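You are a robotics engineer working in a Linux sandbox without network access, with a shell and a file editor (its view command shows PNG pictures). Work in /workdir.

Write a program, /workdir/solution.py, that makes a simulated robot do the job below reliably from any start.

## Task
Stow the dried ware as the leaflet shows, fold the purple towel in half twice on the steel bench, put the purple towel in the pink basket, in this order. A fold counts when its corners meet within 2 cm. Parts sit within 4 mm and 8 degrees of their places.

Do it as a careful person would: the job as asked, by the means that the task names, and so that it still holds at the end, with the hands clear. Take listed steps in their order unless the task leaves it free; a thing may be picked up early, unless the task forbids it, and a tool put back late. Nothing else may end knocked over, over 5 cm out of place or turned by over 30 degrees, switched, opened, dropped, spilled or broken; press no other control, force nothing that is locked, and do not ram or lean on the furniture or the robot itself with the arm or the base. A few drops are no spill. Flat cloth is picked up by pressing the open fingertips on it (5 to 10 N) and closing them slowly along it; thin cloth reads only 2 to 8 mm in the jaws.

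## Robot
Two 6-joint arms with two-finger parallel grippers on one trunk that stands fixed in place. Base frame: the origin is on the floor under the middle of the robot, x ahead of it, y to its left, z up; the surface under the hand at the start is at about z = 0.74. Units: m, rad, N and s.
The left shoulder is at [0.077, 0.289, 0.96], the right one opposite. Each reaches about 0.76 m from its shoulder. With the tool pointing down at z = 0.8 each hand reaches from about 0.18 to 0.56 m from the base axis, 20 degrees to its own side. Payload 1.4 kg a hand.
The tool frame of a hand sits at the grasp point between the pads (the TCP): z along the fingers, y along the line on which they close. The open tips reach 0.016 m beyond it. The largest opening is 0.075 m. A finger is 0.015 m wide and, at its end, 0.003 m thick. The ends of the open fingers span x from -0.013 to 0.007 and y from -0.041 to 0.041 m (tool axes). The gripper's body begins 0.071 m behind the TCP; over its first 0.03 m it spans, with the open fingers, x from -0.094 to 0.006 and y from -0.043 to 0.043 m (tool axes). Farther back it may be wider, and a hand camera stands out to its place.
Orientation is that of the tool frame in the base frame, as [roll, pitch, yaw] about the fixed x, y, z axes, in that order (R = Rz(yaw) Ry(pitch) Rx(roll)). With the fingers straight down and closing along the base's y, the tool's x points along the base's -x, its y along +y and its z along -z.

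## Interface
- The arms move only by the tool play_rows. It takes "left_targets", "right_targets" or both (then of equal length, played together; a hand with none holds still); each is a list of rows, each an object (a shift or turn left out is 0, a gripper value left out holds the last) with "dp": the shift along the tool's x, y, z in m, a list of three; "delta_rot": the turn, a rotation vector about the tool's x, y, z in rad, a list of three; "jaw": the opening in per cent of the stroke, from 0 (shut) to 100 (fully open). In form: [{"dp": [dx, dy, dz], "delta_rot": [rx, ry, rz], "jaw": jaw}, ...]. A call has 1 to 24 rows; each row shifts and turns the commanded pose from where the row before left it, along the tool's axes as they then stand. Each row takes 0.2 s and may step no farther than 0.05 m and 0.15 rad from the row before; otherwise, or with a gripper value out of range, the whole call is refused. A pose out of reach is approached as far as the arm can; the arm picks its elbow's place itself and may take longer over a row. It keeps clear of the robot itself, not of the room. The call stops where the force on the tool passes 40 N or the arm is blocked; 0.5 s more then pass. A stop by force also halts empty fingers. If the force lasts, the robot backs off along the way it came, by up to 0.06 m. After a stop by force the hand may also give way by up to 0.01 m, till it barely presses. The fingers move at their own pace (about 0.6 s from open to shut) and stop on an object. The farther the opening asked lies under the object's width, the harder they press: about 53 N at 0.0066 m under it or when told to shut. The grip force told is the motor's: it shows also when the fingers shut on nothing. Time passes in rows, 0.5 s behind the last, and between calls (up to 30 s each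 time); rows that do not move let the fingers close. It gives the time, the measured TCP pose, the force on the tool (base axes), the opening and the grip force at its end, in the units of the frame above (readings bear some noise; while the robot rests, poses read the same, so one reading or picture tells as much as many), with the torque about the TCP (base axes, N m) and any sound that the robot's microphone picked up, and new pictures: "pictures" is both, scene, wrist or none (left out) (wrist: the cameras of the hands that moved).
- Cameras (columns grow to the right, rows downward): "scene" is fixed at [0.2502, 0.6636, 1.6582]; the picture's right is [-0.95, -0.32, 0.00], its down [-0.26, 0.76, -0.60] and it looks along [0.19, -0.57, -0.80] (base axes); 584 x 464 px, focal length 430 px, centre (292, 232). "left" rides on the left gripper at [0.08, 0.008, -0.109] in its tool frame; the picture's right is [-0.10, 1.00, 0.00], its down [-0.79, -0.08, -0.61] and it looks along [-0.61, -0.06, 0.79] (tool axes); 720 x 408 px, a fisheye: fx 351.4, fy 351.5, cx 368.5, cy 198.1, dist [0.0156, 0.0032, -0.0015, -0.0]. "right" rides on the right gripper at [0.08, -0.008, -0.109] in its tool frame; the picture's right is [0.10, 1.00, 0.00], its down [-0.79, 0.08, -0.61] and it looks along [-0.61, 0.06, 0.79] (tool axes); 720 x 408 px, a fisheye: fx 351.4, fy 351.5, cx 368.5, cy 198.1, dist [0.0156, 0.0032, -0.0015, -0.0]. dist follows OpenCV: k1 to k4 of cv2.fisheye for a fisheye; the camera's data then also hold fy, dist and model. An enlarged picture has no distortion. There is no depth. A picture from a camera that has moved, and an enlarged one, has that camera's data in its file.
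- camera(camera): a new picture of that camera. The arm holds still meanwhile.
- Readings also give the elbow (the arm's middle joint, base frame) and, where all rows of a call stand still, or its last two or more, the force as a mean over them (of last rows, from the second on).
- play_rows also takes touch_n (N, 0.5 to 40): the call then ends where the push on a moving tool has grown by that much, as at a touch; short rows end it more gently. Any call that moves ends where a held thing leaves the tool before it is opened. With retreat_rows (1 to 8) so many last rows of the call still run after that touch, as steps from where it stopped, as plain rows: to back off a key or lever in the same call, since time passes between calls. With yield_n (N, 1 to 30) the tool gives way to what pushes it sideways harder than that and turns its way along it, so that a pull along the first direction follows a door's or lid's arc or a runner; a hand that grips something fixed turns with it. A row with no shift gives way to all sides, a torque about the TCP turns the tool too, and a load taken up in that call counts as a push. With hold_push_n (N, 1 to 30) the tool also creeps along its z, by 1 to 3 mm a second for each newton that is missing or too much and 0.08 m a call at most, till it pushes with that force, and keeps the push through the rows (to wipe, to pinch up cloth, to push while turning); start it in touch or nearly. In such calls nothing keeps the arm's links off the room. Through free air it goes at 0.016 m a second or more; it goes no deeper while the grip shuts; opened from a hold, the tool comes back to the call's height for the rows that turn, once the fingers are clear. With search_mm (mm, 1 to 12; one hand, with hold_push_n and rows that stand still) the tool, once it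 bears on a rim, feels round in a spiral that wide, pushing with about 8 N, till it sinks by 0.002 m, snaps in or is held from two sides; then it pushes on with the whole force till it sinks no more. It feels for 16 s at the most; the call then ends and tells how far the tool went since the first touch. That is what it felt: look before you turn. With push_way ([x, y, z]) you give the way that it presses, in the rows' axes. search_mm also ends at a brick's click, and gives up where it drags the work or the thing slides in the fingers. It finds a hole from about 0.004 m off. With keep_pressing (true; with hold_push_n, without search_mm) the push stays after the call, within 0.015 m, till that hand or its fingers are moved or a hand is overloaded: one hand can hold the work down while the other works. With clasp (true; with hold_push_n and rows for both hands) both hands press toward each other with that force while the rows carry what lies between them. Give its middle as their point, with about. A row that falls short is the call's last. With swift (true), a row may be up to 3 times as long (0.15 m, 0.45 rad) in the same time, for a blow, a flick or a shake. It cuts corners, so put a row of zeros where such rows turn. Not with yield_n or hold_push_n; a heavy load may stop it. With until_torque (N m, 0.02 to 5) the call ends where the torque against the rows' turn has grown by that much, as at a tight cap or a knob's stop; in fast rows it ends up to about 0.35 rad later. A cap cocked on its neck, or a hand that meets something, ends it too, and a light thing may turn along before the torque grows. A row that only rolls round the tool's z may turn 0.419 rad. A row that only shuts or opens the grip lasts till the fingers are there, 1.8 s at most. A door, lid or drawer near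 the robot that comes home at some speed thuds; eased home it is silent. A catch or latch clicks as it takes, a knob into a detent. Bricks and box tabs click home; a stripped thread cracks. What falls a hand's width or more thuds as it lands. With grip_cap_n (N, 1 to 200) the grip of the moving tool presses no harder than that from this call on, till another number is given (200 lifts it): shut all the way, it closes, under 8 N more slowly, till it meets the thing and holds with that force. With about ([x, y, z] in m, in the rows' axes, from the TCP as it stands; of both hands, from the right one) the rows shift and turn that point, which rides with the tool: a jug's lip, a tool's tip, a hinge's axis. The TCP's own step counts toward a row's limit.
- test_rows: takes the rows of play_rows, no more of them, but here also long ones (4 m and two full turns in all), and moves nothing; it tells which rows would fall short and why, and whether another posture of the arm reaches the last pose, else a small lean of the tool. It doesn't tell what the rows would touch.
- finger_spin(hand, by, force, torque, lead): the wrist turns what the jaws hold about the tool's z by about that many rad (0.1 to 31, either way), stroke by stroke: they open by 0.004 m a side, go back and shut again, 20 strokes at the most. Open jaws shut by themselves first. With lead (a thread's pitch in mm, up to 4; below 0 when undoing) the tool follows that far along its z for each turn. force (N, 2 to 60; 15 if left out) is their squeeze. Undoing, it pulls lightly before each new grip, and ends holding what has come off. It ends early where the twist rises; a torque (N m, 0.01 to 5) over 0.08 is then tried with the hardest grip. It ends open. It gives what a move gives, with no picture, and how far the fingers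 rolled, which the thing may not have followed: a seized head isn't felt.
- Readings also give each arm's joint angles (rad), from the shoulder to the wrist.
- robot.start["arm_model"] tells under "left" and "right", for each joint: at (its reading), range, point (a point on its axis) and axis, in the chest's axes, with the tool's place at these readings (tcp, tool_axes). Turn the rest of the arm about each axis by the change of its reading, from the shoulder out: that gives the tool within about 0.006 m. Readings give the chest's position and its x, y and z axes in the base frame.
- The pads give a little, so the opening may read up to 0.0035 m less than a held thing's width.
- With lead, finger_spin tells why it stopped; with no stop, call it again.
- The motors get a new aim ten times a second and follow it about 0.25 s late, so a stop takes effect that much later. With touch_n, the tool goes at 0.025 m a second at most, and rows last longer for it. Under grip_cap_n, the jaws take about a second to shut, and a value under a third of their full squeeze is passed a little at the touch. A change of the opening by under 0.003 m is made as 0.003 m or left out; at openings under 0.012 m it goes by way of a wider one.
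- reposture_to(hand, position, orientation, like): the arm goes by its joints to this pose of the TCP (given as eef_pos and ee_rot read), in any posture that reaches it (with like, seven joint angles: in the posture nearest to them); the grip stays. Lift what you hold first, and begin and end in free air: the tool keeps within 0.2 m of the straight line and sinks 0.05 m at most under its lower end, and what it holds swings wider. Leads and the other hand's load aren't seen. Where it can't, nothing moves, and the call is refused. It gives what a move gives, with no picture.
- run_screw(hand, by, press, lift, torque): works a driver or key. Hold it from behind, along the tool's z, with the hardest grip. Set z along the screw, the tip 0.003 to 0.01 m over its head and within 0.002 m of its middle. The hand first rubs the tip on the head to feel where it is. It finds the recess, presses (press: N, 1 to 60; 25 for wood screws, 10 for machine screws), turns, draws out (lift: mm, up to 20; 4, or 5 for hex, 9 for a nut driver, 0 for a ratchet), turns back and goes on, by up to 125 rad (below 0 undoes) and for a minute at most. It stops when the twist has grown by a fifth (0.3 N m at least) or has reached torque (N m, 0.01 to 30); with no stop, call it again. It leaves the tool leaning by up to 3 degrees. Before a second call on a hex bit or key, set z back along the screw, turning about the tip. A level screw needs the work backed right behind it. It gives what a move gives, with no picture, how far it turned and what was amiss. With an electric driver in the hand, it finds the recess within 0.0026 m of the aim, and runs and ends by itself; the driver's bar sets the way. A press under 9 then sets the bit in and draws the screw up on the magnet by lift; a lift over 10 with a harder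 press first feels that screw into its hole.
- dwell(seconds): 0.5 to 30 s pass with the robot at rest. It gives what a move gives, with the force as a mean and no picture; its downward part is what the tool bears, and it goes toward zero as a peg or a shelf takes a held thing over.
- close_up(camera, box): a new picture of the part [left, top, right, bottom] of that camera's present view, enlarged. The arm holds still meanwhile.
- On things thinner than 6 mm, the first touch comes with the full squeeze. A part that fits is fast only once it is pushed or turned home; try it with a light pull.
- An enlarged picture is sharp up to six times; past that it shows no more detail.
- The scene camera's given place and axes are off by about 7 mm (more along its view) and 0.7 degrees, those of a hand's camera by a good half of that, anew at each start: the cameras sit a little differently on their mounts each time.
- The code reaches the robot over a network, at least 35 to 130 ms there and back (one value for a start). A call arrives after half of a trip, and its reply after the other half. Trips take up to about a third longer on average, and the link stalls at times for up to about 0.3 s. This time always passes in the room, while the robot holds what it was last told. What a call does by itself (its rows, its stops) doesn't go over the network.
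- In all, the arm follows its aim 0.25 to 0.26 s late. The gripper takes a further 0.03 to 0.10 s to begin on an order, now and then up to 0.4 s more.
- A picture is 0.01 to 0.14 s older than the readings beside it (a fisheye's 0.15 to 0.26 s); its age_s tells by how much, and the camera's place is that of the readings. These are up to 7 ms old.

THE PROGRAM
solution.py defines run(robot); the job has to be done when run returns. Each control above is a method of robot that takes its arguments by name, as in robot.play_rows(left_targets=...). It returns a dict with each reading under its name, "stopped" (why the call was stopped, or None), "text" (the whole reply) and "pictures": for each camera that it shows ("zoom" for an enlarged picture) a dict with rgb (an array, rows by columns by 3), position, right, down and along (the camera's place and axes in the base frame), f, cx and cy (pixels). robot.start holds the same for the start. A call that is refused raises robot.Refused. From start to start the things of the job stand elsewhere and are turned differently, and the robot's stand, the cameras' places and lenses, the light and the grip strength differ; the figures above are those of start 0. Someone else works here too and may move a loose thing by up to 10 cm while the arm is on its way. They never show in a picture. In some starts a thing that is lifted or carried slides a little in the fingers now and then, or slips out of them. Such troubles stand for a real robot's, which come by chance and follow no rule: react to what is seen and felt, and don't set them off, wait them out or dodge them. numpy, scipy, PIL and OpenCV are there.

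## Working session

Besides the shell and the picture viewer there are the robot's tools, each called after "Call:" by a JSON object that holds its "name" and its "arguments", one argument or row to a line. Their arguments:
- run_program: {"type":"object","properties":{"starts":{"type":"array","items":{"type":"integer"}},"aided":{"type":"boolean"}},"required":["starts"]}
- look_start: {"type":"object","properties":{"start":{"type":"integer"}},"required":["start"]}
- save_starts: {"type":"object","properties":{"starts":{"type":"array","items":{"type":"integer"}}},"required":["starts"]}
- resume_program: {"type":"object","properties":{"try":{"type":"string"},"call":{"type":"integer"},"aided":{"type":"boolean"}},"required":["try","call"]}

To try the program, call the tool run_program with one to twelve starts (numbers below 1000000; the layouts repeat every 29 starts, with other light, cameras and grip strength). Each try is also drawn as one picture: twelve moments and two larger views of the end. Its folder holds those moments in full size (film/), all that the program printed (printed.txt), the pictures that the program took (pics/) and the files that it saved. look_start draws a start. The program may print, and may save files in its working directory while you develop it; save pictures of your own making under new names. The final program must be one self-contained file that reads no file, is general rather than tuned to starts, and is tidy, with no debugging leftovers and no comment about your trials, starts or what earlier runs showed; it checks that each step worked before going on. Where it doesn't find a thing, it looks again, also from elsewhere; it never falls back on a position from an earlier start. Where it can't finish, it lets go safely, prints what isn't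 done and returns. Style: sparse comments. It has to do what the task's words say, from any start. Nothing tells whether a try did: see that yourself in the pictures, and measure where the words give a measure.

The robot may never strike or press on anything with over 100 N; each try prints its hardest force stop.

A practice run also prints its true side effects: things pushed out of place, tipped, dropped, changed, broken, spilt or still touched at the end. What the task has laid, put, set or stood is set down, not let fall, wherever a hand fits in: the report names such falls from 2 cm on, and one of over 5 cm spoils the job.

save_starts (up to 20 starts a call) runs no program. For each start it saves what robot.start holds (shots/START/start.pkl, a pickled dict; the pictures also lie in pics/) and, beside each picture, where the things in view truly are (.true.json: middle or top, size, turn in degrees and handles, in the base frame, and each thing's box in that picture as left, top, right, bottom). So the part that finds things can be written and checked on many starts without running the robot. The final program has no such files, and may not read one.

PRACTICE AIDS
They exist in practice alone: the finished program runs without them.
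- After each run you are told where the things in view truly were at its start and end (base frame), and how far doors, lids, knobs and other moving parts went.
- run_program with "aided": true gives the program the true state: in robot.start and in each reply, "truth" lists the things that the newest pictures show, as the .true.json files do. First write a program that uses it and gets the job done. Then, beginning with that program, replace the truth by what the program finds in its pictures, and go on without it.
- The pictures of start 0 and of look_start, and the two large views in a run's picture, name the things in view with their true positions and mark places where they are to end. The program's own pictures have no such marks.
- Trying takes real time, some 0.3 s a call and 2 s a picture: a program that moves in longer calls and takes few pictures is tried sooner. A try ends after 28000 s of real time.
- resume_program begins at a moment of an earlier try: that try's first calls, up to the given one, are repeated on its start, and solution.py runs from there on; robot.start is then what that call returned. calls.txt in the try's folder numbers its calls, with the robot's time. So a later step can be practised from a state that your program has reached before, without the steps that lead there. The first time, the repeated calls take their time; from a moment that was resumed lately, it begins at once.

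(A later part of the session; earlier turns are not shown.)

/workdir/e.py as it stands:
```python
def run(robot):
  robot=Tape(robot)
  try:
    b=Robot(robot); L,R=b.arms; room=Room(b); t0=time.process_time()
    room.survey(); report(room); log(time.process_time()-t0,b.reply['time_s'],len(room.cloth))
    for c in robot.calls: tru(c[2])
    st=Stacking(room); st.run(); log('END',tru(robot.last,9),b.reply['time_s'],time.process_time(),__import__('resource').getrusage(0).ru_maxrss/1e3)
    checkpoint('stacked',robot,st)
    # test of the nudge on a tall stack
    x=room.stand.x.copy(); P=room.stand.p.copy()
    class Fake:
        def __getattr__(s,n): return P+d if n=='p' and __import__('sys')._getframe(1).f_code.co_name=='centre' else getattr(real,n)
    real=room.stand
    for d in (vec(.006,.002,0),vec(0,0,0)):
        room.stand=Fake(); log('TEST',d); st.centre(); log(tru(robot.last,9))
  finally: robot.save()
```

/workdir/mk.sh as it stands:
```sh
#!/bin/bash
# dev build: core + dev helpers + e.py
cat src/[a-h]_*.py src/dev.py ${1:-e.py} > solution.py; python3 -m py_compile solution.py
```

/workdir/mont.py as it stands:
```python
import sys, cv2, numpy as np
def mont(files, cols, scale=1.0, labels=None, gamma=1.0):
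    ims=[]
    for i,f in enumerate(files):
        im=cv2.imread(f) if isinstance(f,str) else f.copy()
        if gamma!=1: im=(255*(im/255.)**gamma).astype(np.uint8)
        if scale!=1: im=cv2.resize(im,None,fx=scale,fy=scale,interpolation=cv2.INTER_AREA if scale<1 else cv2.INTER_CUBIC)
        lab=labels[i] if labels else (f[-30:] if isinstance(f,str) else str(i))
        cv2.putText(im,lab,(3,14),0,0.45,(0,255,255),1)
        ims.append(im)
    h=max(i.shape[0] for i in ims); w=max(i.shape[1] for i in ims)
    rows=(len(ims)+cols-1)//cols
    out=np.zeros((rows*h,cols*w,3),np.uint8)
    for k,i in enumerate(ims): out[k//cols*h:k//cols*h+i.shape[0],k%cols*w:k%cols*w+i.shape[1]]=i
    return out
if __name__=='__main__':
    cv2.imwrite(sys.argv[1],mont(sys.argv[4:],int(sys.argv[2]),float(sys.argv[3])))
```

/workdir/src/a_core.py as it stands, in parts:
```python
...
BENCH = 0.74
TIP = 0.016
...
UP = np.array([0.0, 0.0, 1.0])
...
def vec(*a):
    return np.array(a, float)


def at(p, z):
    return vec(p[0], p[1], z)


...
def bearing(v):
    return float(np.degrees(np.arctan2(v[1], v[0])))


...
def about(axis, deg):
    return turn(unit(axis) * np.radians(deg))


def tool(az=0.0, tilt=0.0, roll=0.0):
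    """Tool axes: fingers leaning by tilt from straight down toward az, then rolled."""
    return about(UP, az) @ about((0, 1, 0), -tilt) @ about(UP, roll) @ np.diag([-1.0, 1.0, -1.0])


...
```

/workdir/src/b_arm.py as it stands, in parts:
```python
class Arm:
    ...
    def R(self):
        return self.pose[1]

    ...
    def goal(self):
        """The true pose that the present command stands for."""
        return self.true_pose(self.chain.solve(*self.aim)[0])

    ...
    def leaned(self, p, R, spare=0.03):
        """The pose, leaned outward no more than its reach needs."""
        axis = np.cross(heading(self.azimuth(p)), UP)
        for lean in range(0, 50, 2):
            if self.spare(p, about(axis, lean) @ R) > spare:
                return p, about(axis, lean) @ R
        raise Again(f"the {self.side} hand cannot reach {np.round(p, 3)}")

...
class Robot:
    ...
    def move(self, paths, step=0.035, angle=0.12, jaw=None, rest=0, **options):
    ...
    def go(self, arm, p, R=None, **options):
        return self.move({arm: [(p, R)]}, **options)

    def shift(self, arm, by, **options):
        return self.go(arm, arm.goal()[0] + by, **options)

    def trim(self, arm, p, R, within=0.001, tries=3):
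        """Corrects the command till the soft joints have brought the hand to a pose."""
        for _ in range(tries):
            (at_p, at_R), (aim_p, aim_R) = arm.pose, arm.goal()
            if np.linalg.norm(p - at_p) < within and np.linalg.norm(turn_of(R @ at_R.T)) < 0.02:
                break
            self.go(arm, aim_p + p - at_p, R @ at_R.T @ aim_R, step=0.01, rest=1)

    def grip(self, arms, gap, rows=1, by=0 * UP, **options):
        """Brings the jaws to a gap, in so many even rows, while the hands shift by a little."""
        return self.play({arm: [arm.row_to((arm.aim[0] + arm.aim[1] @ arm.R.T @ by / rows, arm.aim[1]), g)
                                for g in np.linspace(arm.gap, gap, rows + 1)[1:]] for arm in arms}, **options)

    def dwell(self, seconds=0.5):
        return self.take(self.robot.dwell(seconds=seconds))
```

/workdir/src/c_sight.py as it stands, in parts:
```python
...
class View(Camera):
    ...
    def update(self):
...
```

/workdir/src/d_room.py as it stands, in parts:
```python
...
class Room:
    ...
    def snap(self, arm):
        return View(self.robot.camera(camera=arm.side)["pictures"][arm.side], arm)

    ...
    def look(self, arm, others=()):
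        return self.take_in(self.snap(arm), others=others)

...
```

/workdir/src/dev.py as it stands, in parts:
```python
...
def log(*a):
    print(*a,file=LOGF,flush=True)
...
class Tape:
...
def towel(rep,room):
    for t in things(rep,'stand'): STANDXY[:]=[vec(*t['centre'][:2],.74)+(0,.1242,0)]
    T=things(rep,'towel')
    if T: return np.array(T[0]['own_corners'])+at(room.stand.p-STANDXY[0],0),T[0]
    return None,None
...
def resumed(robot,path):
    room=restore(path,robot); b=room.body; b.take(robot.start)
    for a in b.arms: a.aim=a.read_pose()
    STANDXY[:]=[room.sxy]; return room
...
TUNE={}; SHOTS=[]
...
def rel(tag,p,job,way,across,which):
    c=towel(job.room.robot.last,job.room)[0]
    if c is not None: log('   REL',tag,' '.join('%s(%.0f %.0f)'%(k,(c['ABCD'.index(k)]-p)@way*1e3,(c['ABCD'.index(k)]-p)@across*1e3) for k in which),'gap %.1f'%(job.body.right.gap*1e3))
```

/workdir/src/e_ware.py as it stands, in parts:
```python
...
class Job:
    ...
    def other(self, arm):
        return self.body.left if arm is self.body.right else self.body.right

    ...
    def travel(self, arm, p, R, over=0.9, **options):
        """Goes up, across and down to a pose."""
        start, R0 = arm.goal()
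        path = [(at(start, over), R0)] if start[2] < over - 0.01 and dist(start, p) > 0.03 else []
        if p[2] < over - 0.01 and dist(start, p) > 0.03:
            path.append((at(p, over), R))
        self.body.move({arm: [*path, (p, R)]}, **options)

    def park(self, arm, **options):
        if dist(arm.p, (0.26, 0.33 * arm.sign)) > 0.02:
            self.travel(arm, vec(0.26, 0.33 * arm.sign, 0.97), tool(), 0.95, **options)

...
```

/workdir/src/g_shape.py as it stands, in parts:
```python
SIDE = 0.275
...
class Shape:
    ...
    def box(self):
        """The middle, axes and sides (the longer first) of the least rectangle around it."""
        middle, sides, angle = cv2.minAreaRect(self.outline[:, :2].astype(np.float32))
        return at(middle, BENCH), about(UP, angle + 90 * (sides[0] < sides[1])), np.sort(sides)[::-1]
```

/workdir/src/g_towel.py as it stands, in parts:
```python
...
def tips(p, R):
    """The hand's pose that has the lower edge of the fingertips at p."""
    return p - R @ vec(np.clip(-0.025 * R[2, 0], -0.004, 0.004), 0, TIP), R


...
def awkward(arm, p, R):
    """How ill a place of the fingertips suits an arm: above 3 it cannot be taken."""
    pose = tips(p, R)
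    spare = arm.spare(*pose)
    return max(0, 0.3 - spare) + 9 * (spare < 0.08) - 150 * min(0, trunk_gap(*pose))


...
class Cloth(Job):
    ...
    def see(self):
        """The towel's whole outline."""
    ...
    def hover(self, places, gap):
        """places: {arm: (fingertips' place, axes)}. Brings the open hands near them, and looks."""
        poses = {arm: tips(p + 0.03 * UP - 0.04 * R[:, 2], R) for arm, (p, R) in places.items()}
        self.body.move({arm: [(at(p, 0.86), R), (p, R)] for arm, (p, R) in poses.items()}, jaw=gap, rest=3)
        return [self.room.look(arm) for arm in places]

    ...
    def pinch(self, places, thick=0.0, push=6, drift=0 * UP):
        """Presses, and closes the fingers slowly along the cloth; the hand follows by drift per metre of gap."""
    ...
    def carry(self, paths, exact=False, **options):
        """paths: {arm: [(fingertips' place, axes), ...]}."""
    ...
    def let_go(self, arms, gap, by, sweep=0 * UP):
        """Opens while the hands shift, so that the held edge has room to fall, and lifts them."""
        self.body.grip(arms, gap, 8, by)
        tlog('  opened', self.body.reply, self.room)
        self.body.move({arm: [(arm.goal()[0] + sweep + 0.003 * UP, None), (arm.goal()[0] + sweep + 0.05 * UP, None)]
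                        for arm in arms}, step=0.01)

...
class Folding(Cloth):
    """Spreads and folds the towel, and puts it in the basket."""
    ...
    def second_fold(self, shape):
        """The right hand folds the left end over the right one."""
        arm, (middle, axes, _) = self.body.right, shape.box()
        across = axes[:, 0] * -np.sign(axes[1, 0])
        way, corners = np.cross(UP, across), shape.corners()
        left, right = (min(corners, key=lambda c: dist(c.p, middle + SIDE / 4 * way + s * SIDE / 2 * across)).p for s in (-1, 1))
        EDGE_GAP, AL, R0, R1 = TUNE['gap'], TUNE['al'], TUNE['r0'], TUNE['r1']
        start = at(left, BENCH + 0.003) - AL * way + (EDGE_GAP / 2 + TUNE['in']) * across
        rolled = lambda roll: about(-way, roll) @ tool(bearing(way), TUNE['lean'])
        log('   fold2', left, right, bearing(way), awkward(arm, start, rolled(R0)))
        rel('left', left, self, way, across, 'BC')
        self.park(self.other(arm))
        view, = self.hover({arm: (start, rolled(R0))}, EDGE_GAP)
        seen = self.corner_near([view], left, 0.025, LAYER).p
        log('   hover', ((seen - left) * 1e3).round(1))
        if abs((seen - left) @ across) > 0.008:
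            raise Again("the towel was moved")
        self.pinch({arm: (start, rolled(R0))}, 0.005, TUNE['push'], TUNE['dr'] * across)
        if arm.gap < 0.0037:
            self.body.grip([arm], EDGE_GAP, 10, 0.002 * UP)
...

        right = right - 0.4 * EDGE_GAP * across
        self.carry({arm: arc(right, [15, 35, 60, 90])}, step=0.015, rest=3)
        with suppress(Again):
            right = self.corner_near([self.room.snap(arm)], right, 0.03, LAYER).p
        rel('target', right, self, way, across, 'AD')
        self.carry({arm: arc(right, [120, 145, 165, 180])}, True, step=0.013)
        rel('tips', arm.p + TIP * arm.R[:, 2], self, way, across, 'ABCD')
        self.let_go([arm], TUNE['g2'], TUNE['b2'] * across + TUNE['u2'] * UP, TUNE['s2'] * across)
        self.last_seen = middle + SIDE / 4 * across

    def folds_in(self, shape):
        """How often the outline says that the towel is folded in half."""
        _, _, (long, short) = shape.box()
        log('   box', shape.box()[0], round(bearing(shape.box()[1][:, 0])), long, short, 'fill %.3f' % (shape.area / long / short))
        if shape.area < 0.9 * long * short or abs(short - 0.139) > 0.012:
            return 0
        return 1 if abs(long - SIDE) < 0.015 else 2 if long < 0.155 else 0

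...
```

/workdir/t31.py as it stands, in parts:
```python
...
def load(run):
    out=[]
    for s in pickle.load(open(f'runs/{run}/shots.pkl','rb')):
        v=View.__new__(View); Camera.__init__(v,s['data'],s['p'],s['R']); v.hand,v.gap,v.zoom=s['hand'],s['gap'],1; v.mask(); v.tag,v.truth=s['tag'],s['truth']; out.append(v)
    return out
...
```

```bash
cd /workdir
ls runs | grep ^030; cat runs/030_*/log.txt | tail -22 | cut -c1-170; ls runs/030_*/ runs/030_*/pics | head -40; cat e5.py | head -60
```

```text
030_start6
  69.9 start 455 -187 2 | 438 87 3 | 435 78 15 | 448 -188 10 open 0.51 top 20 gap 74.9 74.6
  88.8 shut 458 -158 2 | 431 70 3 | 432 60 15 | 453 -159 10 open 0.42 top 39 gap 74.9 6.2
  91.9 up 459 -59 40 | 427 -56 15 | 436 -20 38 | 437 -81 34 open 0.11 top 168 gap 74.9 6.2
  94.9 half 461 -93 2 | 430 -82 1 | 446 -50 21 | 446 -94 1 open 0.19 top 109 gap 74.9 6.2
  97.8 laid 457 -86 1 | 421 -48 1 | 441 -66 18 | 443 -87 1 open 0.27 top 34 gap 74.9 6.0
[[36, -38, 0], [20, -18, 17], [22, -39, 0]]
 112.9 free 457 -84 1 | 420 -48 1 | 440 -65 17 | 443 -86 1 open 0.29 top 26 gap 74.9 29.6
[[37, -36, 0], [20, -17, 16], [23, -38, 0]]
runs/030_start6/:
calls.txt
film
film.png
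log.txt
pics
printed.txt
solution.py

runs/030_start6/pics:
063_zoom.json
063_zoom.png
065_zoom.json
065_zoom.png
066_left.json
066_left.png
069_zoom.json
069_zoom.png
071_zoom.json
071_zoom.png
075_zoom.json
075_zoom.png
076_zoom.json
076_zoom.png
def lower_tip(p,n,theta,gap,side):
    R=tool(bearing(n),theta,90*side); down=R[:,1]*-np.sign(R[:,1]@n)
    return p-TIP*R[:,2]-(gap/2+.003)*down,R
def scoop(b,a,e,n,theta,gap,depth,drag,press=.001,side=-1):
    P=lambda s,z,g=gap: lower_tip(at(e,BENCH+z)+s*n,n,theta,g,side)
    b.move({a:[P(-.009,.05),P(-.009,.008)]},jaw=gap,rest=1); b.trim(a,*P(-.009,.008),.001,2)
    off=a.goal()[0]-a.p; G=lambda s,z,g=gap:(P(s,z,g)[0]+off,None); f0=a.force
    b.move({a:[G(-.009,-.005)]},step=.004,rest=2); z0=a.p[2]-P(0,0)[0][2]; log('   touch %.1f'%(z0*1e3),a.force-f0)
    b.move({a:[G(-.009,z0-press),G(depth,z0-press)]},step=.004,rest=1); log('   in',((a.p-P(depth,z0)[0])*1e3).round(1),a.force-f0)
    yield 'in'
    rows=[]; n_=int(gap/.004); R=a.goal()[1]
    for i in range(1,n_+1):
        g=gap*(1-i/n_); gg=max(g,.006); rows.append(a.row_to(a.chain.pose(a.solve(G(depth+drag*(gap-gg)/gap,z0-press,gg)[0],R)[0]),g))
    with suppress(Again): b.play({a:rows+[{}]*2})
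    b.grip([a],0); log('   shut',a.force-f0)
    yield 'shut'
def rel(c): return ((c-c[1])*1e3).round().astype(int)[[0,2,3]].tolist()
def taco(b,a,m,Rt,gap=OPEN,push=8,z=.02):
    b.move({a:[tips(m+.08*UP,Rt),tips(m+(z+.01)*UP,Rt)]},jaw=gap,rest=1); b.trim(a,*tips(m+(z+.01)*UP,Rt),.0015,1)
    b.shift(a,-z*UP,step=.006); way=(Rt.T@-UP).tolist()
    b.play({a:[{}]*6},hold_push_n=push,push_way=way)
    for _ in range(4):
        with suppress(Again): b.grip([a],0,int(a.gap/.004)+1,hold_push_n=push,push_way=way); break
def edge(b,a,e,n,way,al,th=10,gap=.04,slide=1.0,push=6):
    "e: point on the edge, n inward; gives tips' middle at the end"
    axis=np.cross(n,UP); R0=tool(bearing(way),al); Rt=about(axis,th)@R0; m=at(e,BENCH+.003)+(gap/2-.005)*n
    b.move({a:[tips(m+.07*UP,Rt),tips(m+.018*UP,Rt)]},jaw=gap,rest=1); b.trim(a,*tips(m+.018*UP,Rt),.0015,1)
    b.shift(a,-.017*UP,step=.006); k=dict(hold_push_n=push,push_way=(Rt.T@-UP).tolist())
    b.play({a:[{}]*3},**k); log('   down',((a.p-tips(m,Rt)[0])*1e3).round(1))
    for _ in range(4):
        with suppress(Again):
            N=int(a.gap/.004)+1; b.play({a:[dict(jaw=g/.075*100,dp=(Rt.T@n*slide*max(a.gap-.005,0)/2/N).tolist()) for g in np.linspace(a.gap,0,N+1)[1:]]},**k); break
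    return at(a.p+a.R@vec(0,0,TIP),BENCH),axis,R0
def flip(b,a,m,t,axis,R0,th0,th1,z1,h):
    return [tips(m+(t-m)*(1-np.cos(u))/2+(h*np.sin(u)+z1*u/np.pi)*UP,about(axis,th0+(th1-th0)*u/np.pi)@R0) for u in np.radians([15,35,60,90,120,145,165,180])]
def run(robot):
  robot=Tape(robot)
  try:
    room=resumed(robot,'/workdir/runs/022_start6/room.ck'); b=room.body; L,R=b.arms; job=Cloth(room)
    c=tlog('start',b.dwell(),room); n=-unit(at(c[1]+c[2]-c[0]-c[3],0)); way=-np.cross(n,UP); job.park(L); AL=.022
    e=min(c[1:3],key=lambda p:p@n)-AL*way
    m,axis,R0=edge(b,R,e,n,way,34,th=7,gap=.05,slide=.3,push=8); c=tlog('shut',tipzoom(room,R,380),room)
    t=at((c[0]+c[3])/2-AL*way-.036*n,BENCH); log(m,e,t)
    W=flip(b,R,m,t,axis,R0,7,-40,.024,.095)
    b.move({R:W[:4]},step=.015,jaw=0,rest=1); tlog('up',tipzoom(room,R,400),room)
    b.move({R:W[4:6]},step=.015,rest=2); tlog('3/4',tipzoom(room,R,400),room)
    b.move({R:W[6:]},step=.012,rest=1); b.trim(R,*W[-1],.002,1); log(rel(tlog('laid',tipzoom(room,R,400),room))); robot.camera(camera='right')
    b.shift(R,.012*UP,jaw=.04,step=.003); tlog('open',tipzoom(room,R,400),room); p=R.p; b.move({R:[(p+.005*UP+.035*n,None),(p+.09*UP+.04*n,None)]},step=.012,rest=2); log(rel(tlog('free',tipzoom(room,R,400),room)))
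    b.go(R,*room.vantage(R,t-.04*way-.03*n,tool(20,5),.25),jaw=OPEN,rest=2); robot.camera(camera='right')
  except (Again,GiveUp) as e: log('END',e,b.reply['text'][b.reply['text'].find('hand out')-6:][:200])
```

```bash
cd /workdir; sed -n 30,48p runs/043_start6/calls.txt | cut -c1-150; grep -n -E "opened|see" runs/043_start6/log.txt | head -5; cat l2.sh
```

```text
30 47.8 s play_rows
31 51.0 s play_rows
32 55.9 s play_rows
33 55.9 s camera
34 56.0 s camera
35 59.6 s play_rows
36 60.6 s play_rows
37 61.6 s play_rows
38 63.8 s play_rows
39 65.6 s play_rows
40 66.8 s play_rows
41 69.4 s play_rows
42 69.5 s camera
43 69.9 s camera
44 72.9 s play_rows
45 76.5 s play_rows
46 76.5 s camera
47 78.7 s play_rows
48 79.7 s play_rows
3:  29.1 see 407 -78 1 | 379 18 1 | 270 54 2 | 312 -194 5 open 0.45 top 54 gap 0.0 0.0
13:  63.8   opened 444 -233 2 | 469 36 1 | 467 35 20 | 443 -236 11 open 0.51 top 20 gap 44.7 44.7
14:  69.4 see 444 -233 2 | 469 36 1 | 473 35 12 | 443 -236 11 open 0.51 top 15 gap 0.0 0.0
25: 101.1   opened 456 -214 2 | 448 -197 37 | 447 -205 37 | 456 -213 10 open 0.27 top 39 gap 0.0 40.0
26: 108.5 see 456 -214 2 | 451 -204 12 | 451 -212 10 | 457 -214 6 open 0.27 top 27 gap 0.0 0.0
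#!/bin/bash
d=$(ls -d runs/* | tail -1); echo $d; cat $d/log.txt | cut -c1-160; python3 mont.py v/a.png 3 .7 $(ls $d/pics/*left.png | tail -${1:-5}) $(ls $d/pics/*right.png | tail -1); date
```

```bash
cd /workdir; cat > e6.py <<'E'
def offs(job,way,across,p=None):
    c,t=towel(job.room.robot.last,job.room); o=c[0] if p is None else p
    return ' '.join('%s(%.0f %.0f %.0f)'%('ABCD'[j],(c[j]-o)@way*1e3,(c[j]-o)@across*1e3,(c[j]-o)[2]*1e3) for j in range(p is None,4))+' top %.0f gap %.1f'%((t['top_z']-.74)*1e3,job.body.right.gap*1e3)
def book(job,shape,T):
    body=job.body; arm,(middle,axes,_)=body.right,shape.box(); L=body.left
    across=axes[:,0]*-np.sign(axes[1,0]); way=np.cross(UP,across)
    tip=lambda: arm.p+TIP*arm.R[:,2]
    def note(tag):
        if T.get('pics'): job.room.snap(L)
        log('BK',tag,offs(job,way,across,tip()))
    rolled=lambda roll: about(-way,roll)@tool(bearing(way),T['lean'])
    start=at(middle,BENCH+.004)+T['xo']*way+T['yo']*across
    body.go(L,*L.leaned(vec(.36,middle[1]+.3,.86),tool(-70,25)))
    job.hover({arm:(start,rolled(0))},T['gap']); log('BK before',offs(job,way,across,start))
    job.pinch({arm:(start,rolled(0))},.006,T['push']); note('pinched')
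    start=at(tip(),BENCH)
    job.carry({arm:[(start+.03*UP,rolled(0)),(start+.14*UP,rolled(0))]},step=.012,rest=3); note('up')
    o=start-T['back']*across
    P=lambda y,z,r:(o+y*across+z*UP,rolled(r))
    job.carry({arm:[P(0,.14,0),*[P(*q) for q in T['path'][:2]]]},step=.012); note('touch')
    job.carry({arm:[P(*q) for q in T['path'][2:4]]},step=.012); note('half')
    job.carry({arm:[P(*q) for q in T['path'][4:]]},step=.012); note('laid')
    body.grip([arm],T['g2'],6,.008*UP); note('open')
    p=arm.goal()[0]; z=arm.R[:,2]
    body.move({arm:[(p+.04*across+.008*UP,None),(p+.055*across+.06*UP,None)]},step=.01); note('free')
    log('BK RESULT',offs(job,way,across))
    job.last_seen=o+.1*across
BOOK=dict(lean=8,xo=0,yo=0,gap=.066,push=8,back=.06,g2=.028,pics=1,path=[(.02,.108,-5),(.06,.097,-18),(.1,.08,-32),(.13,.058,-45),(.15,.035,-52),(.16,.016,-55)])
def run(robot):
  robot=Tape(robot)
  try:
    room=resumed(robot,'/workdir/runs/043_start6/room.ck'); b=room.body; job=Folding(room); job.last_seen=vec(.39,-.09,BENCH); b.dwell()
    book(job,job.see(),BOOK)
    job.folds_in(job.see())
  except (Again,GiveUp) as e: log('END',e,b.reply['text'][b.reply['text'].find('hand out')-6:][:200])
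E
./mk.sh e6.py
```

```text
(no output)
```

Call:
{"name": "resume_program", "arguments": {
  "try": "043_start6",
  "call": 39,
  "aided": true
}}

```text
start 6: the program ran to its end; ended at 109 s after 30 calls; force stops 0; side effects: none; picture: runs/044_start6/film.png
truly, at the start (base frame, m): ware stand middle [0.645, -0.031, 0.881], turned -90.0 degrees; large nesting basin middle [0.472, -0.482, 0.773], turned -90.0 degrees; small nesting basin middle [0.315, -0.345, 0.77], turned -90.0 degrees; blue-rimmed rice bowl middle [0.4, 0.36, 0.771], turned -90.0 degrees; blue-rimmed rice bowl middle [0.289, 0.461, 0.771], turned -90.0 degrees; blue-rimmed rice bowl middle [0.289, 0.259, 0.771], turned -90.0 degrees; blue-rimmed rice bowl middle [0.511, 0.461, 0.771], turned -90.0 degrees; blue-rimmed rice bowl middle [0.511, 0.259, 0.771], turned -90.0 degrees; blue-rimmed rice bowl middle [0.29, -0.518, 0.771], turned -90.0 degrees; short ladle middle [0.648, -0.424, 0.753], turned -87.0 degrees; short ladle middle [0.706, -0.461, 0.753], turned 93.0 degrees; short ladle middle [0.76, -0.417, 0.753], turned -87.0 degrees; purple towel middle [0.362, -0.038, 0.755], its own corners [[0.415, -0.078, 0.741], [0.387, 0.018, 0.741], [0.278, 0.054, 0.742], [0.32, -0.194, 0.745]], 45% lying open; steel bench top [0.62, -0.23, 0.74], turned -90.0 degrees; ware basket top [0.689, 0.322, 0.744], turned -91.0 degrees; blue draining tray middle [0.4, 0.36, 0.745], turned -90.0 degrees
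truly, at the end (base frame, m): ware stand middle [0.645, -0.031, 0.881], turned -90.0 degrees; large nesting basin middle [0.472, -0.482, 0.773], turned -90.0 degrees; small nesting basin middle [0.303, -0.368, 0.77], turned -105.0 degrees; blue-rimmed rice bowl middle [0.4, 0.36, 0.771], turned -90.0 degrees; blue-rimmed rice bowl middle [0.289, 0.461, 0.771], turned -90.0 degrees; blue-rimmed rice bowl middle [0.289, 0.259, 0.771], turned -90.0 degrees; blue-rimmed rice bowl middle [0.511, 0.461, 0.771], turned -90.0 degrees; blue-rimmed rice bowl middle [0.511, 0.259, 0.771], turned -90.0 degrees; blue-rimmed rice bowl middle [0.29, -0.518, 0.771], turned -90.0 degrees; short ladle middle [0.648, -0.424, 0.753], turned -87.0 degrees; short ladle middle [0.706, -0.461, 0.753], turned 93.0 degrees; short ladle middle [0.76, -0.417, 0.753], turned -87.0 degrees; purple towel middle [0.396, -0.147, 0.748], its own corners [[0.47, -0.089, 0.741], [0.46, -0.075, 0.742], [0.472, -0.089, 0.756], [0.47, -0.108, 0.741]], 27% lying open; steel bench top [0.62, -0.23, 0.74], turned -90.0 degrees; ware basket top [0.689, 0.322, 0.744], turned -91.0 degrees; blue draining tray middle [0.4, -0.42, 0.745], turned -90.0 degrees
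```

```bash
cd /workdir; ./l2.sh 8
```

```text
runs/044_start6
  70.5 see 445 -233 2 | 470 36 1 | 474 35 12 | 444 -236 11 open 0.51 top 15 gap 0.0 0.0
   GAPS AD(-1 -3 9) BC(4 -1 11)
BK before A(67 133 -2) B(65 -138 -3) C(69 -137 8) D(66 136 7) top 15 gap 65.8
  86.2 pinched 444 -209 2 | 465 17 1 | 469 15 12 | 442 -211 10 open 0.42 top 40 gap 0.0 8.1
BK pinched A(60 110 -3) B(59 -117 -4) C(63 -115 7) D(58 112 5) top 40 gap 8.1
BK up A(68 7 -111) B(55 4 -118) C(60 -36 -106) D(61 34 -102) top 162 gap 6.2
BK touch A(64 -44 -88) B(53 -57 -86) C(66 -67 -88) D(66 -25 -88) top 115 gap 5.2
BK half A(67 -91 -50) B(56 -105 -49) C(70 -98 -42) D(68 -72 -50) top 70 gap 5.2
BK laid A(64 -110 -15) B(53 -123 -14) C(66 -110 0) D(66 -91 -15) top 29 gap 5.2
BK open A(65 -112 -19) B(53 -125 -18) C(66 -112 -4) D(66 -93 -19) top 26 gap 28.3
BK free A(66 -166 -76) B(55 -179 -75) C(68 -166 -61) D(68 -147 -76) top 25 gap 28.3
BK RESULT B(-11 -13 1) C(2 -0 15) D(2 19 0) top 25 gap 28.3
 107.8 see 462 -89 1 | 452 -75 2 | 464 -89 16 | 462 -108 1 open 0.27 top 25 gap 0.0 0.0
   GAPS AB(-10 14 1) AC(2 0 15) AD(0 -19 0) BC(12 -14 14) BD(10 -33 -1) CD(-2 -19 -15)
   box [ 0.388  -0.1433  0.74  ] 82 0.15050862729549408 0.1387757807970047 fill 0.912
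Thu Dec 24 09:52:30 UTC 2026
```

View /workdir/v/a.png

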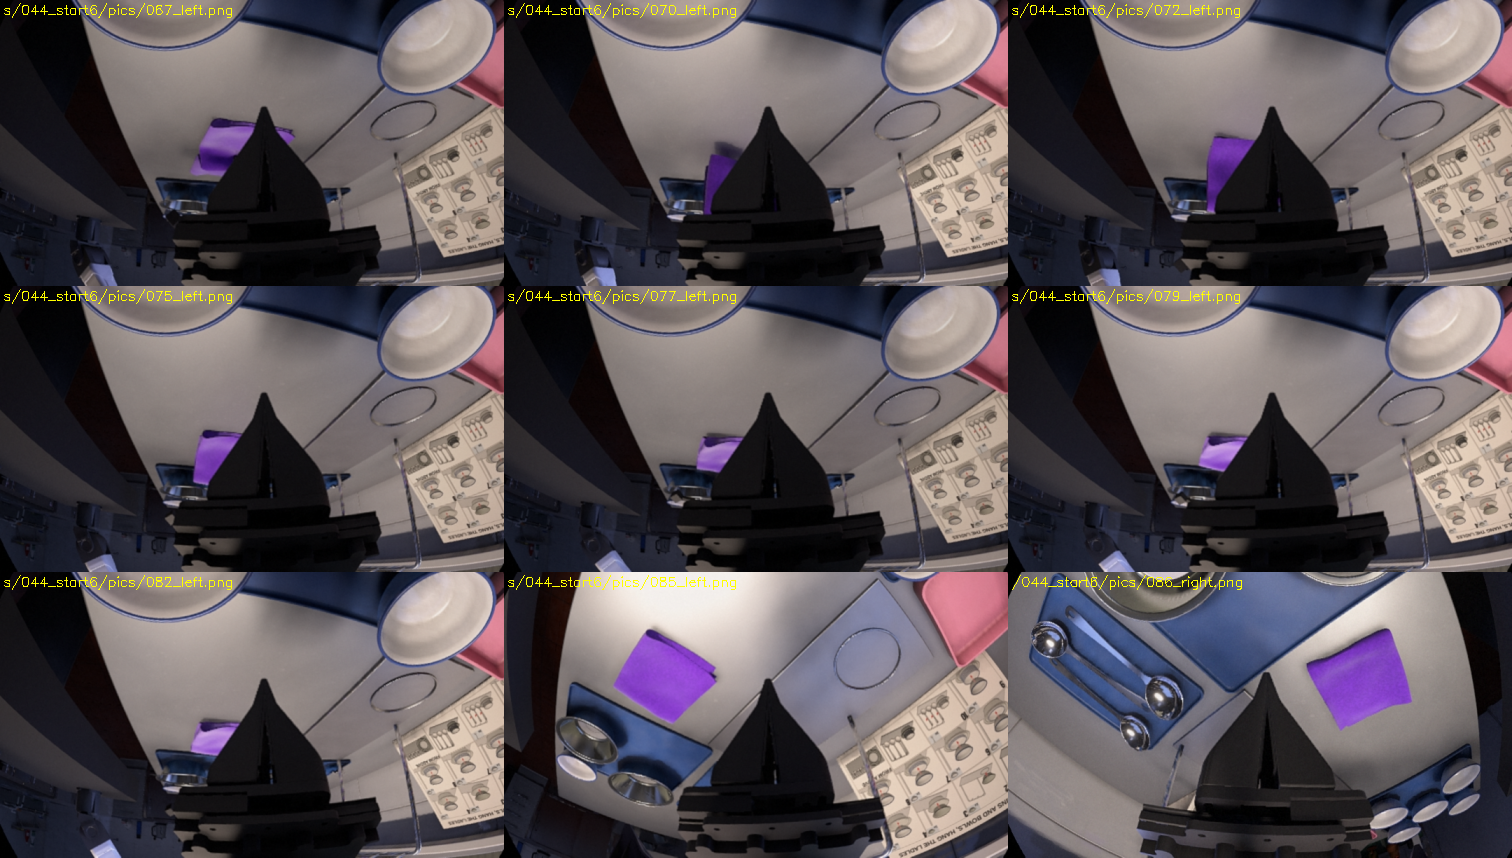

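```bash
cd /workdir; python3 - <<'E'
s=open('e6.py').read()
a=s.index("    job.carry({arm:[P(0,.14,0)"); b=s.index("    body.grip([arm],T['g2']")
s=s[:a]+'''    for i,(r0,path) in enumerate(T['paths']):
        if i: job.carry({arm:[P(.11,.1,-30),P(.03,.14,0)]},step=.02)
        job.carry({arm:[P(0,.14,r0)]},step=.015,rest=3); note('up%d'%r0)
        job.carry({arm:[P(*q) for q in path[:2]]},step=.012); note('touch')
        job.carry({arm:[P(*q) for q in path[2:]]},step=.012); note('laid')
'''+s[b:]
a=s.index("BOOK="); b=s.index("def run")
s=s[:a]+'''P1=[(.02,.108,-5),(.06,.097,-18),(.1,.08,-32),(.13,.058,-45),(.15,.035,-52),(.16,.016,-55)]
P2=[(.01,.1,-55),(.05,.085,-55),(.1,.07,-55),(.13,.05,-55),(.15,.03,-55),(.16,.016,-55)]
P3=[(.02,.105,0),(.07,.095,0),(.11,.08,0),(.135,.06,0),(.15,.04,0),(.16,.02,0)]
P4=[(.0,.1,-70),(.04,.085,-70),(.09,.07,-70),(.13,.05,-65),(.15,.03,-60),(.16,.016,-55)]
BOOK=dict(lean=8,xo=.04,yo=.002,gap=.075,push=10,back=.09,g2=.028,pics=0,paths=[(0,P1),(0,P3),(-70,P4),(-55,P2)])
'''+s[b:]
s=s.replace("body.go(L,*L.leaned(vec(.36,middle[1]+.3,.86),tool(-70,25)))","job.park(L)")
open('e6.py','w').write(s)
E
./mk.sh e6.py
```

```text
(no output)
```

Call:
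{"name": "resume_program", "arguments": {
  "try": "043_start6",
  "call": 39,
  "aided": true
}}

```text
start 6: the program ran to its end; ended at 145 s after 35 calls; force stops 0; side effects: none; picture: runs/045_start6/film.png
truly, at the start (base frame, m): ware stand middle [0.645, -0.031, 0.881], turned -90.0 degrees; large nesting basin middle [0.472, -0.482, 0.773], turned -90.0 degrees; small nesting basin middle [0.315, -0.345, 0.77], turned -90.0 degrees; blue-rimmed rice bowl middle [0.4, 0.36, 0.771], turned -90.0 degrees; blue-rimmed rice bowl middle [0.289, 0.461, 0.771], turned -90.0 degrees; blue-rimmed rice bowl middle [0.289, 0.259, 0.771], turned -90.0 degrees; blue-rimmed rice bowl middle [0.511, 0.461, 0.771], turned -90.0 degrees; blue-rimmed rice bowl middle [0.511, 0.259, 0.771], turned -90.0 degrees; blue-rimmed rice bowl middle [0.29, -0.518, 0.771], turned -90.0 degrees; short ladle middle [0.648, -0.424, 0.753], turned -87.0 degrees; short ladle middle [0.706, -0.461, 0.753], turned 93.0 degrees; short ladle middle [0.76, -0.417, 0.753], turned -87.0 degrees; purple towel middle [0.362, -0.038, 0.755], its own corners [[0.415, -0.078, 0.741], [0.387, 0.018, 0.741], [0.278, 0.054, 0.742], [0.32, -0.194, 0.745]], 45% lying open; steel bench top [0.62, -0.23, 0.74], turned -90.0 degrees; ware basket top [0.689, 0.322, 0.744], turned -91.0 degrees; blue draining tray middle [0.4, 0.36, 0.745], turned -90.0 degrees
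truly, at the end (base frame, m): ware stand middle [0.645, -0.031, 0.881], turned -90.0 degrees; large nesting basin middle [0.472, -0.482, 0.773], turned -90.0 degrees; small nesting basin middle [0.315, -0.345, 0.77], turned -90.0 degrees; blue-rimmed rice bowl middle [0.4, 0.36, 0.771], turned -90.0 degrees; blue-rimmed rice bowl middle [0.289, 0.461, 0.771], turned -90.0 degrees; blue-rimmed rice bowl middle [0.289, 0.259, 0.771], turned -90.0 degrees; blue-rimmed rice bowl middle [0.511, 0.461, 0.771], turned -90.0 degrees; blue-rimmed rice bowl middle [0.511, 0.259, 0.771], turned -90.0 degrees; blue-rimmed rice bowl middle [0.29, -0.518, 0.771], turned -90.0 degrees; short ladle middle [0.648, -0.424, 0.753], turned -87.0 degrees; short ladle middle [0.706, -0.461, 0.753], turned 93.0 degrees; short ladle middle [0.76, -0.417, 0.753], turned -87.0 degrees; purple towel middle [0.422, -0.105, 0.752], its own corners [[0.472, -0.053, 0.742], [0.511, -0.063, 0.741], [0.516, -0.081, 0.746], [0.477, -0.063, 0.741]], 26% lying open; steel bench top [0.62, -0.23, 0.74], turned -90.0 degrees; ware basket top [0.689, 0.322, 0.744], turned -91.0 degrees; blue draining tray middle [0.4, -0.42, 0.745], turned -90.0 degrees
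```

```bash
cd /workdir; ./l2.sh 1
```

```text
runs/045_start6
  70.5 see 445 -233 2 | 470 36 1 | 474 35 12 | 444 -236 11 open 0.51 top 15 gap 0.0 0.0
   GAPS AD(-1 -3 9) BC(4 -1 11)
BK before A(26 131 -2) B(25 -139 -3) C(29 -139 8) D(25 134 7) top 15 gap 74.9
  87.5 pinched 475 -191 2 | 492 -2 1 | 497 -9 11 | 475 -190 12 open 0.44 top 32 gap 0.0 6.2
BK pinched A(50 88 -3) B(48 -101 -4) C(54 -95 6) D(49 87 7) top 32 gap 6.2
BK up A(35 4 -110) B(46 20 -106) C(65 -10 -90) D(32 10 -107) top 159 gap 6.0
BK up0 A(36 9 -108) B(50 24 -102) C(67 -13 -87) D(33 13 -105) top 160 gap 6.0
BK touch A(32 -47 -87) B(64 -35 -87) C(70 -46 -75) D(11 -20 -87) top 112 gap 6.0
BK laid A(34 -101 -11) B(69 -91 -11) C(74 -82 -4) D(-3 -88 -9) top 27 gap 6.0
BK up0 A(29 2 -112) B(53 21 -106) C(68 -19 -88) D(38 11 -104) top 160 gap 6.0
BK touch A(28 -50 -87) B(66 -40 -87) C(72 -45 -77) D(37 -7 -86) top 113 gap 6.0
BK laid A(36 -96 -16) B(77 -87 -16) C(79 -77 -9) D(45 -62 -16) top 42 gap 6.0
BK up-70 A(27 -33 -110) B(53 -4 -99) C(66 -35 -77) D(27 -29 -110) top 140 gap 6.0
BK touch A(13 -82 -77) B(62 -67 -77) C(67 -70 -55) D(21 -66 -75) top 86 gap 6.0
BK laid A(11 -116 -14) B(60 -107 -14) C(65 -90 -7) D(27 -84 -14) top 36 gap 6.0
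BK up-55 A(22 -23 -115) B(53 -5 -105) C(62 -34 -83) D(27 -17 -112) top 144 gap 5.5
BK touch A(15 -76 -74) B(59 -66 -75) C(62 -67 -67) D(24 -68 -75) top 89 gap 5.5
BK laid A(22 -113 -12) B(62 -107 -13) C(67 -92 -7) D(29 -104 -13) top 30 gap 5.7
BK open A(24 -117 -17) B(63 -111 -18) C(70 -93 -13) D(30 -108 -18) top 31 gap 27.8
BK free A(24 -173 -72) B(64 -167 -73) C(71 -149 -68) D(30 -163 -73) top 30 gap 27.8
BK RESULT B(40 6 -1) C(46 24 4) D(6 9 -1) top 30 gap 27.8
 143.8 see 464 -52 2 | 503 -62 1 | 508 -80 6 | 469 -62 1 open 0.26 top 30 gap 0.0 0.0
   GAPS AB(39 -10 -1) AC(44 -28 4) AD(5 -10 -1) BC(5 -18 5) BD(-34 0 0) CD(-39 18 -5)
   box [ 0.4177 -0.0974  0.74  ] 59 0.14604786038398743 0.1357668936252594 fill 0.873
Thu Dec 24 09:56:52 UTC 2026
```

```bash
cd /workdir
python3 - <<'E'
s=open('src/g_towel.py').read()
old=s[s.index("        self.let_go([arm], TUNE['g2']"):s.index("        self.last_seen = middle + SIDE / 4 * across")]
new='''        helper, pin = self.other(arm), at(arm.p + TIP * arm.R[:, 2], BENCH + 0.006) - TUNE['pin'] * across + TUNE['pinx'] * way
        R = min((tool(az, lean) for az in (-75, -60, -45) for lean in range(24, 45, 4)), key=lambda R: awkward(helper, pin, R) + R[2, 2])
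        self.travel(helper, *tips(pin + 0.06 * UP - 0.02 * across, R), jaw=TUNE['ping'], rest=3)
        self.room.look(helper)
        self.body.go(helper, *tips(pin + 0.02 * UP, R), step=0.015, rest=1)
        self.body.trim(helper, *tips(pin + 0.02 * UP, R), 0.002, 1)
        self.body.shift(helper, -0.025 * UP, step=0.006, rest=2)
        rel('pinned', arm.p + TIP * arm.R[:, 2], self, way, across, 'ABCD'); log('   REL pin', ((helper.p - tips(pin, R)[0]) * 1e3).round(), helper.force)
        self.let_go([arm], TUNE['g2'], TUNE['b2'] * across + TUNE['u2'] * UP, TUNE['s2'] * across)
        rel('left it', right, self, way, across, 'ABCD'); self.room.snap(helper)
        self.body.shift(helper, 0.05 * UP, step=0.01)
'''
s=s.replace(old,new)
s=s.replace("        rel('left', left, self, way, across, 'BC')\n","")
open('src/g_towel.py','w').write(s)
open('e6.py','w').write('''def run(robot):
  robot=Tape(robot)
  TUNE.update({'lean':34,'push':8,'dr':0,'x2':0,'y2':0,'z2':.024,'g2':.04,'b2':0,'u2':.012,'s2':.035,'r1':-55,'gap':.048,'in':-.003,'r0':4,'y1':.0045,'al':.025,'pin':.04,'pinx':0,'ping':0})
  try:
    room=resumed(robot,'/workdir/runs/043_start6/room.ck'); b=room.body; job=Folding(room); job.last_seen=vec(.39,-.09,BENCH); b.dwell()
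    job.second_fold(job.see())
    job.folds_in(job.see())
  except (Again,GiveUp) as e: log('END',e,b.reply['text'][b.reply['text'].find('hand out')-6:][:200])
''')
E
./mk.sh e6.py
```

```text
(no output)
```

Call:
{"name": "resume_program", "arguments": {
  "try": "043_start6",
  "call": 39,
  "aided": true
}}

```text
start 6: the program ran to its end; ended at 119 s after 30 calls; force stops 0; side effects: none; picture: runs/046_start6/film.png
truly, at the start (base frame, m): ware stand middle [0.645, -0.031, 0.881], turned -90.0 degrees; large nesting basin middle [0.472, -0.482, 0.773], turned -90.0 degrees; small nesting basin middle [0.315, -0.345, 0.77], turned -90.0 degrees; blue-rimmed rice bowl middle [0.4, 0.36, 0.771], turned -90.0 degrees; blue-rimmed rice bowl middle [0.289, 0.461, 0.771], turned -90.0 degrees; blue-rimmed rice bowl middle [0.289, 0.259, 0.771], turned -90.0 degrees; blue-rimmed rice bowl middle [0.511, 0.461, 0.771], turned -90.0 degrees; blue-rimmed rice bowl middle [0.511, 0.259, 0.771], turned -90.0 degrees; blue-rimmed rice bowl middle [0.29, -0.518, 0.771], turned -90.0 degrees; short ladle middle [0.648, -0.424, 0.753], turned -87.0 degrees; short ladle middle [0.706, -0.461, 0.753], turned 93.0 degrees; short ladle middle [0.76, -0.417, 0.753], turned -87.0 degrees; purple towel middle [0.362, -0.038, 0.755], its own corners [[0.415, -0.078, 0.741], [0.387, 0.018, 0.741], [0.278, 0.054, 0.742], [0.32, -0.194, 0.745]], 45% lying open; steel bench top [0.62, -0.23, 0.74], turned -90.0 degrees; ware basket top [0.689, 0.322, 0.744], turned -91.0 degrees; blue draining tray middle [0.4, 0.36, 0.745], turned -90.0 degrees
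truly, at the end (base frame, m): ware stand middle [0.645, -0.031, 0.881], turned -90.0 degrees; large nesting basin middle [0.472, -0.482, 0.773], turned -90.0 degrees; small nesting basin middle [0.315, -0.345, 0.77], turned -90.0 degrees; blue-rimmed rice bowl middle [0.4, 0.36, 0.771], turned -90.0 degrees; blue-rimmed rice bowl middle [0.289, 0.461, 0.771], turned -90.0 degrees; blue-rimmed rice bowl middle [0.289, 0.259, 0.771], turned -90.0 degrees; blue-rimmed rice bowl middle [0.511, 0.461, 0.771], turned -90.0 degrees; blue-rimmed rice bowl middle [0.511, 0.259, 0.771], turned -90.0 degrees; blue-rimmed rice bowl middle [0.29, -0.518, 0.771], turned -90.0 degrees; short ladle middle [0.648, -0.424, 0.753], turned -87.0 degrees; short ladle middle [0.706, -0.461, 0.753], turned 93.0 degrees; short ladle middle [0.76, -0.417, 0.753], turned -87.0 degrees; purple towel middle [0.403, -0.147, 0.748], its own corners [[0.468, -0.211, 0.742], [0.453, -0.22, 0.756], [0.452, -0.23, 0.747], [0.469, -0.211, 0.749]], 28% lying open; steel bench top [0.62, -0.23, 0.74], turned -90.0 degrees; ware basket top [0.689, 0.322, 0.744], turned -91.0 degrees; blue draining tray middle [0.4, -0.42, 0.745], turned -90.0 degrees
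```

```bash
cd /workdir; ./l2.sh 3
```

```text
runs/046_start6
  70.5 see 445 -233 2 | 470 36 1 | 474 35 12 | 444 -236 11 open 0.51 top 15 gap 0.0 0.0
   GAPS AD(-1 -3 9) BC(4 -1 11)
   fold2 [0.4734 0.034  0.743 ] [ 0.444 -0.235  0.743] -5.424980163658794 0
   hover [ 1.6 -0.6  9. ]
  88.6 pinched 455 -213 2 | 481 34 1 | 483 23 9 | 455 -213 11 open 0.49 top 20 gap 0.0 4.7
   REL grip B(19 -12) C(22 -2) gap 4.7
   REL target A(0 2) D(0 2) gap 4.4
  96.2   carried 454 -212 2 | 446 -161 13 | 450 -181 20 | 454 -212 10 open 0.25 top 71 gap 0.0 4.4
   REL tips A(28 34) B(15 -17) C(20 3) D(29 34) gap 4.4
   REL pinned A(28 36) B(14 -16) C(20 3) D(28 36) gap 4.4
   REL pin [ 3. -3.  0.] [-3.8  4.1  9. ]
 109.3   opened 460 -211 2 | 437 -165 52 | 440 -215 47 | 460 -211 10 open 0.26 top 52 gap 0.0 40.3
   REL left it A(5 0) B(-9 10) C(-9 20) D(5 -1) gap 40.3
 118.6 see 460 -211 2 | 445 -220 16 | 444 -230 7 | 461 -211 9 open 0.28 top 26 gap 0.0 0.0
   GAPS AB(-15 -9 14) AC(-16 -19 5) AD(1 0 7) BC(-1 -10 -9) BD(16 9 -7) CD(17 19 2)
   box [ 0.3964 -0.1496  0.74  ] 171 0.1475885957479477 0.14090032875537872 fill 0.905
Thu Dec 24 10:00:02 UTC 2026
```

View /workdir/v/a.png

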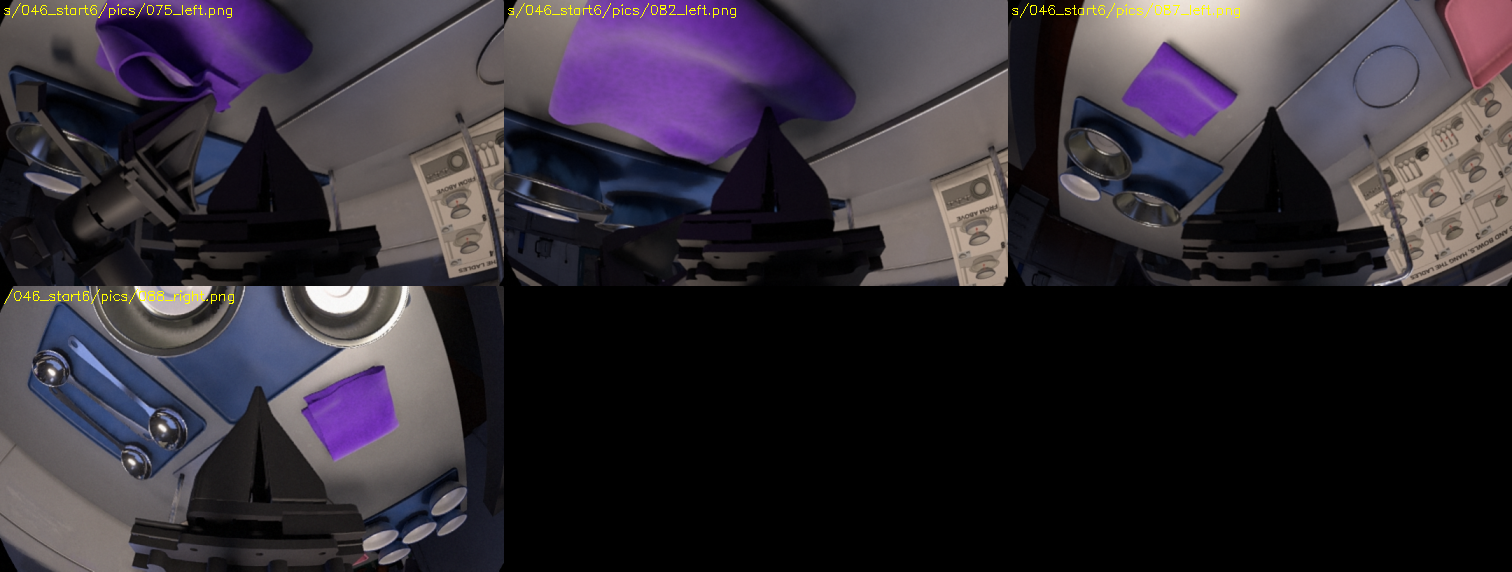

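```bash
cd /workdir; sed -n '/fold2/,$p' runs/043_start6/log.txt | head -12 | cut -c1-130; python3 - <<'E'
import pickle,numpy as np
s,c=pickle.load(open('runs/043_start6/tape.pkl','rb'))
for i,(n,k,r) in enumerate(c[43:62],44): print(i,n,r.get('right_eef_pos'),r.get('right_finger_gap'),r.get('right_grip_force'),r.get('right_force'),len(k.get('right_targets',[])),r.get('stopped'))
E
```

```text
   fold2 [0.4736 0.0341 0.743 ] [ 0.4433 -0.2349  0.743 ] -5.529815673912602 0
   REL left B(-5 -2) C(-0 -1) gap 0.0
   hover [ 1.  -0.6  9. ]
  90.5 pinched 453 -217 2 | 473 28 1 | 480 20 11 | 453 -216 11 open 0.48 top 25 gap 0.0 6.2
   REL grip B(14 -12) C(22 -5) gap 6.2
   REL target A(2 3) D(1 2) gap 4.7
  97.7   carried 454 -214 2 | 441 -151 11 | 449 -169 19 | 455 -213 9 open 0.26 top 50 gap 0.0 4.7
   REL tips A(26 46) B(9 -14) C(19 2) D(26 46) gap 4.4
 101.1   opened 456 -214 2 | 448 -197 37 | 447 -205 37 | 456 -213 10 open 0.27 top 39 gap 0.0 40.0
 108.5 see 456 -214 2 | 451 -204 12 | 451 -212 10 | 457 -214 6 open 0.27 top 27 gap 0.0 0.0
   GAPS AB(-5 10 10) AC(-5 2 8) AD(1 0 4) BC(0 -8 -2) BD(6 -10 -6) CD(6 -2 -4)
   box [ 0.393  -0.1439  0.74  ] 176 0.14203068614006042 0.13753198087215424 fill 0.951
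44 play_rows [0.4321, -0.2939, 0.9561] 0.0 40.4 [-3.3, -0.4, 0.0] 0 None
45 play_rows [0.4213, 0.0251, 0.8175] 0.0476 0.2 [-0.4, -0.5, 2.1] 15 None
46 camera None None None None 0 None
47 play_rows [0.4439, 0.0171, 0.7718] 0.0476 0.0 [-2.2, -2.0, 0.5] 4 None
48 play_rows [0.4473, 0.0235, 0.7734] 0.0476 0.1 [2.5, 2.8, 0.0] 2 None
49 play_rows [0.4472, 0.0251, 0.7606] 0.0476 0.1 [-1.5, -1.0, 3.4] 4 None
50 play_rows [0.4479, 0.0242, 0.7596] 0.0476 0.1 [-5.1, -3.2, 9.3] 4 None
51 play_rows [0.4554, 0.0241, 0.7593] 0.0062 23.4 [-3.8, -3.3, 9.8] 12 None
52 play_rows [0.4388, -0.085, 0.8521] 0.0047 51.4 [1.0, 0.8, -1.0] 15 None
53 camera None None None None 0 None
54 play_rows [0.4226, -0.1774, 0.7652] 0.0047 51.7 [-0.7, -0.2, 2.3] 14 None
55 play_rows [0.4271, -0.1774, 0.7764] 0.0044 52.2 [-0.3, 0.2, -2.7] 3 None
56 play_rows [0.4274, -0.1774, 0.7873] 0.04 0.1 [-1.3, 0.9, -2.5] 8 None
57 play_rows [0.4275, -0.2142, 0.837] 0.04 0.0 [0.7, -0.4, -2.2] 9 None
58 play_rows [0.4293, -0.2182, 0.8889] 0.04 0.0 [0.3, 0.5, -2.0] 2 None
59 play_rows [0.4385, -0.3652, 0.9422] 0.0 39.1 [-2.5, 0.3, -0.9] 17 None
60 camera None None None None 0 None
61 camera None None None None 0 None
62 play_rows [0.2719, -0.331, 0.9607] 0.0 38.9 [2.2, 0.4, 1.2] 7 None
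```

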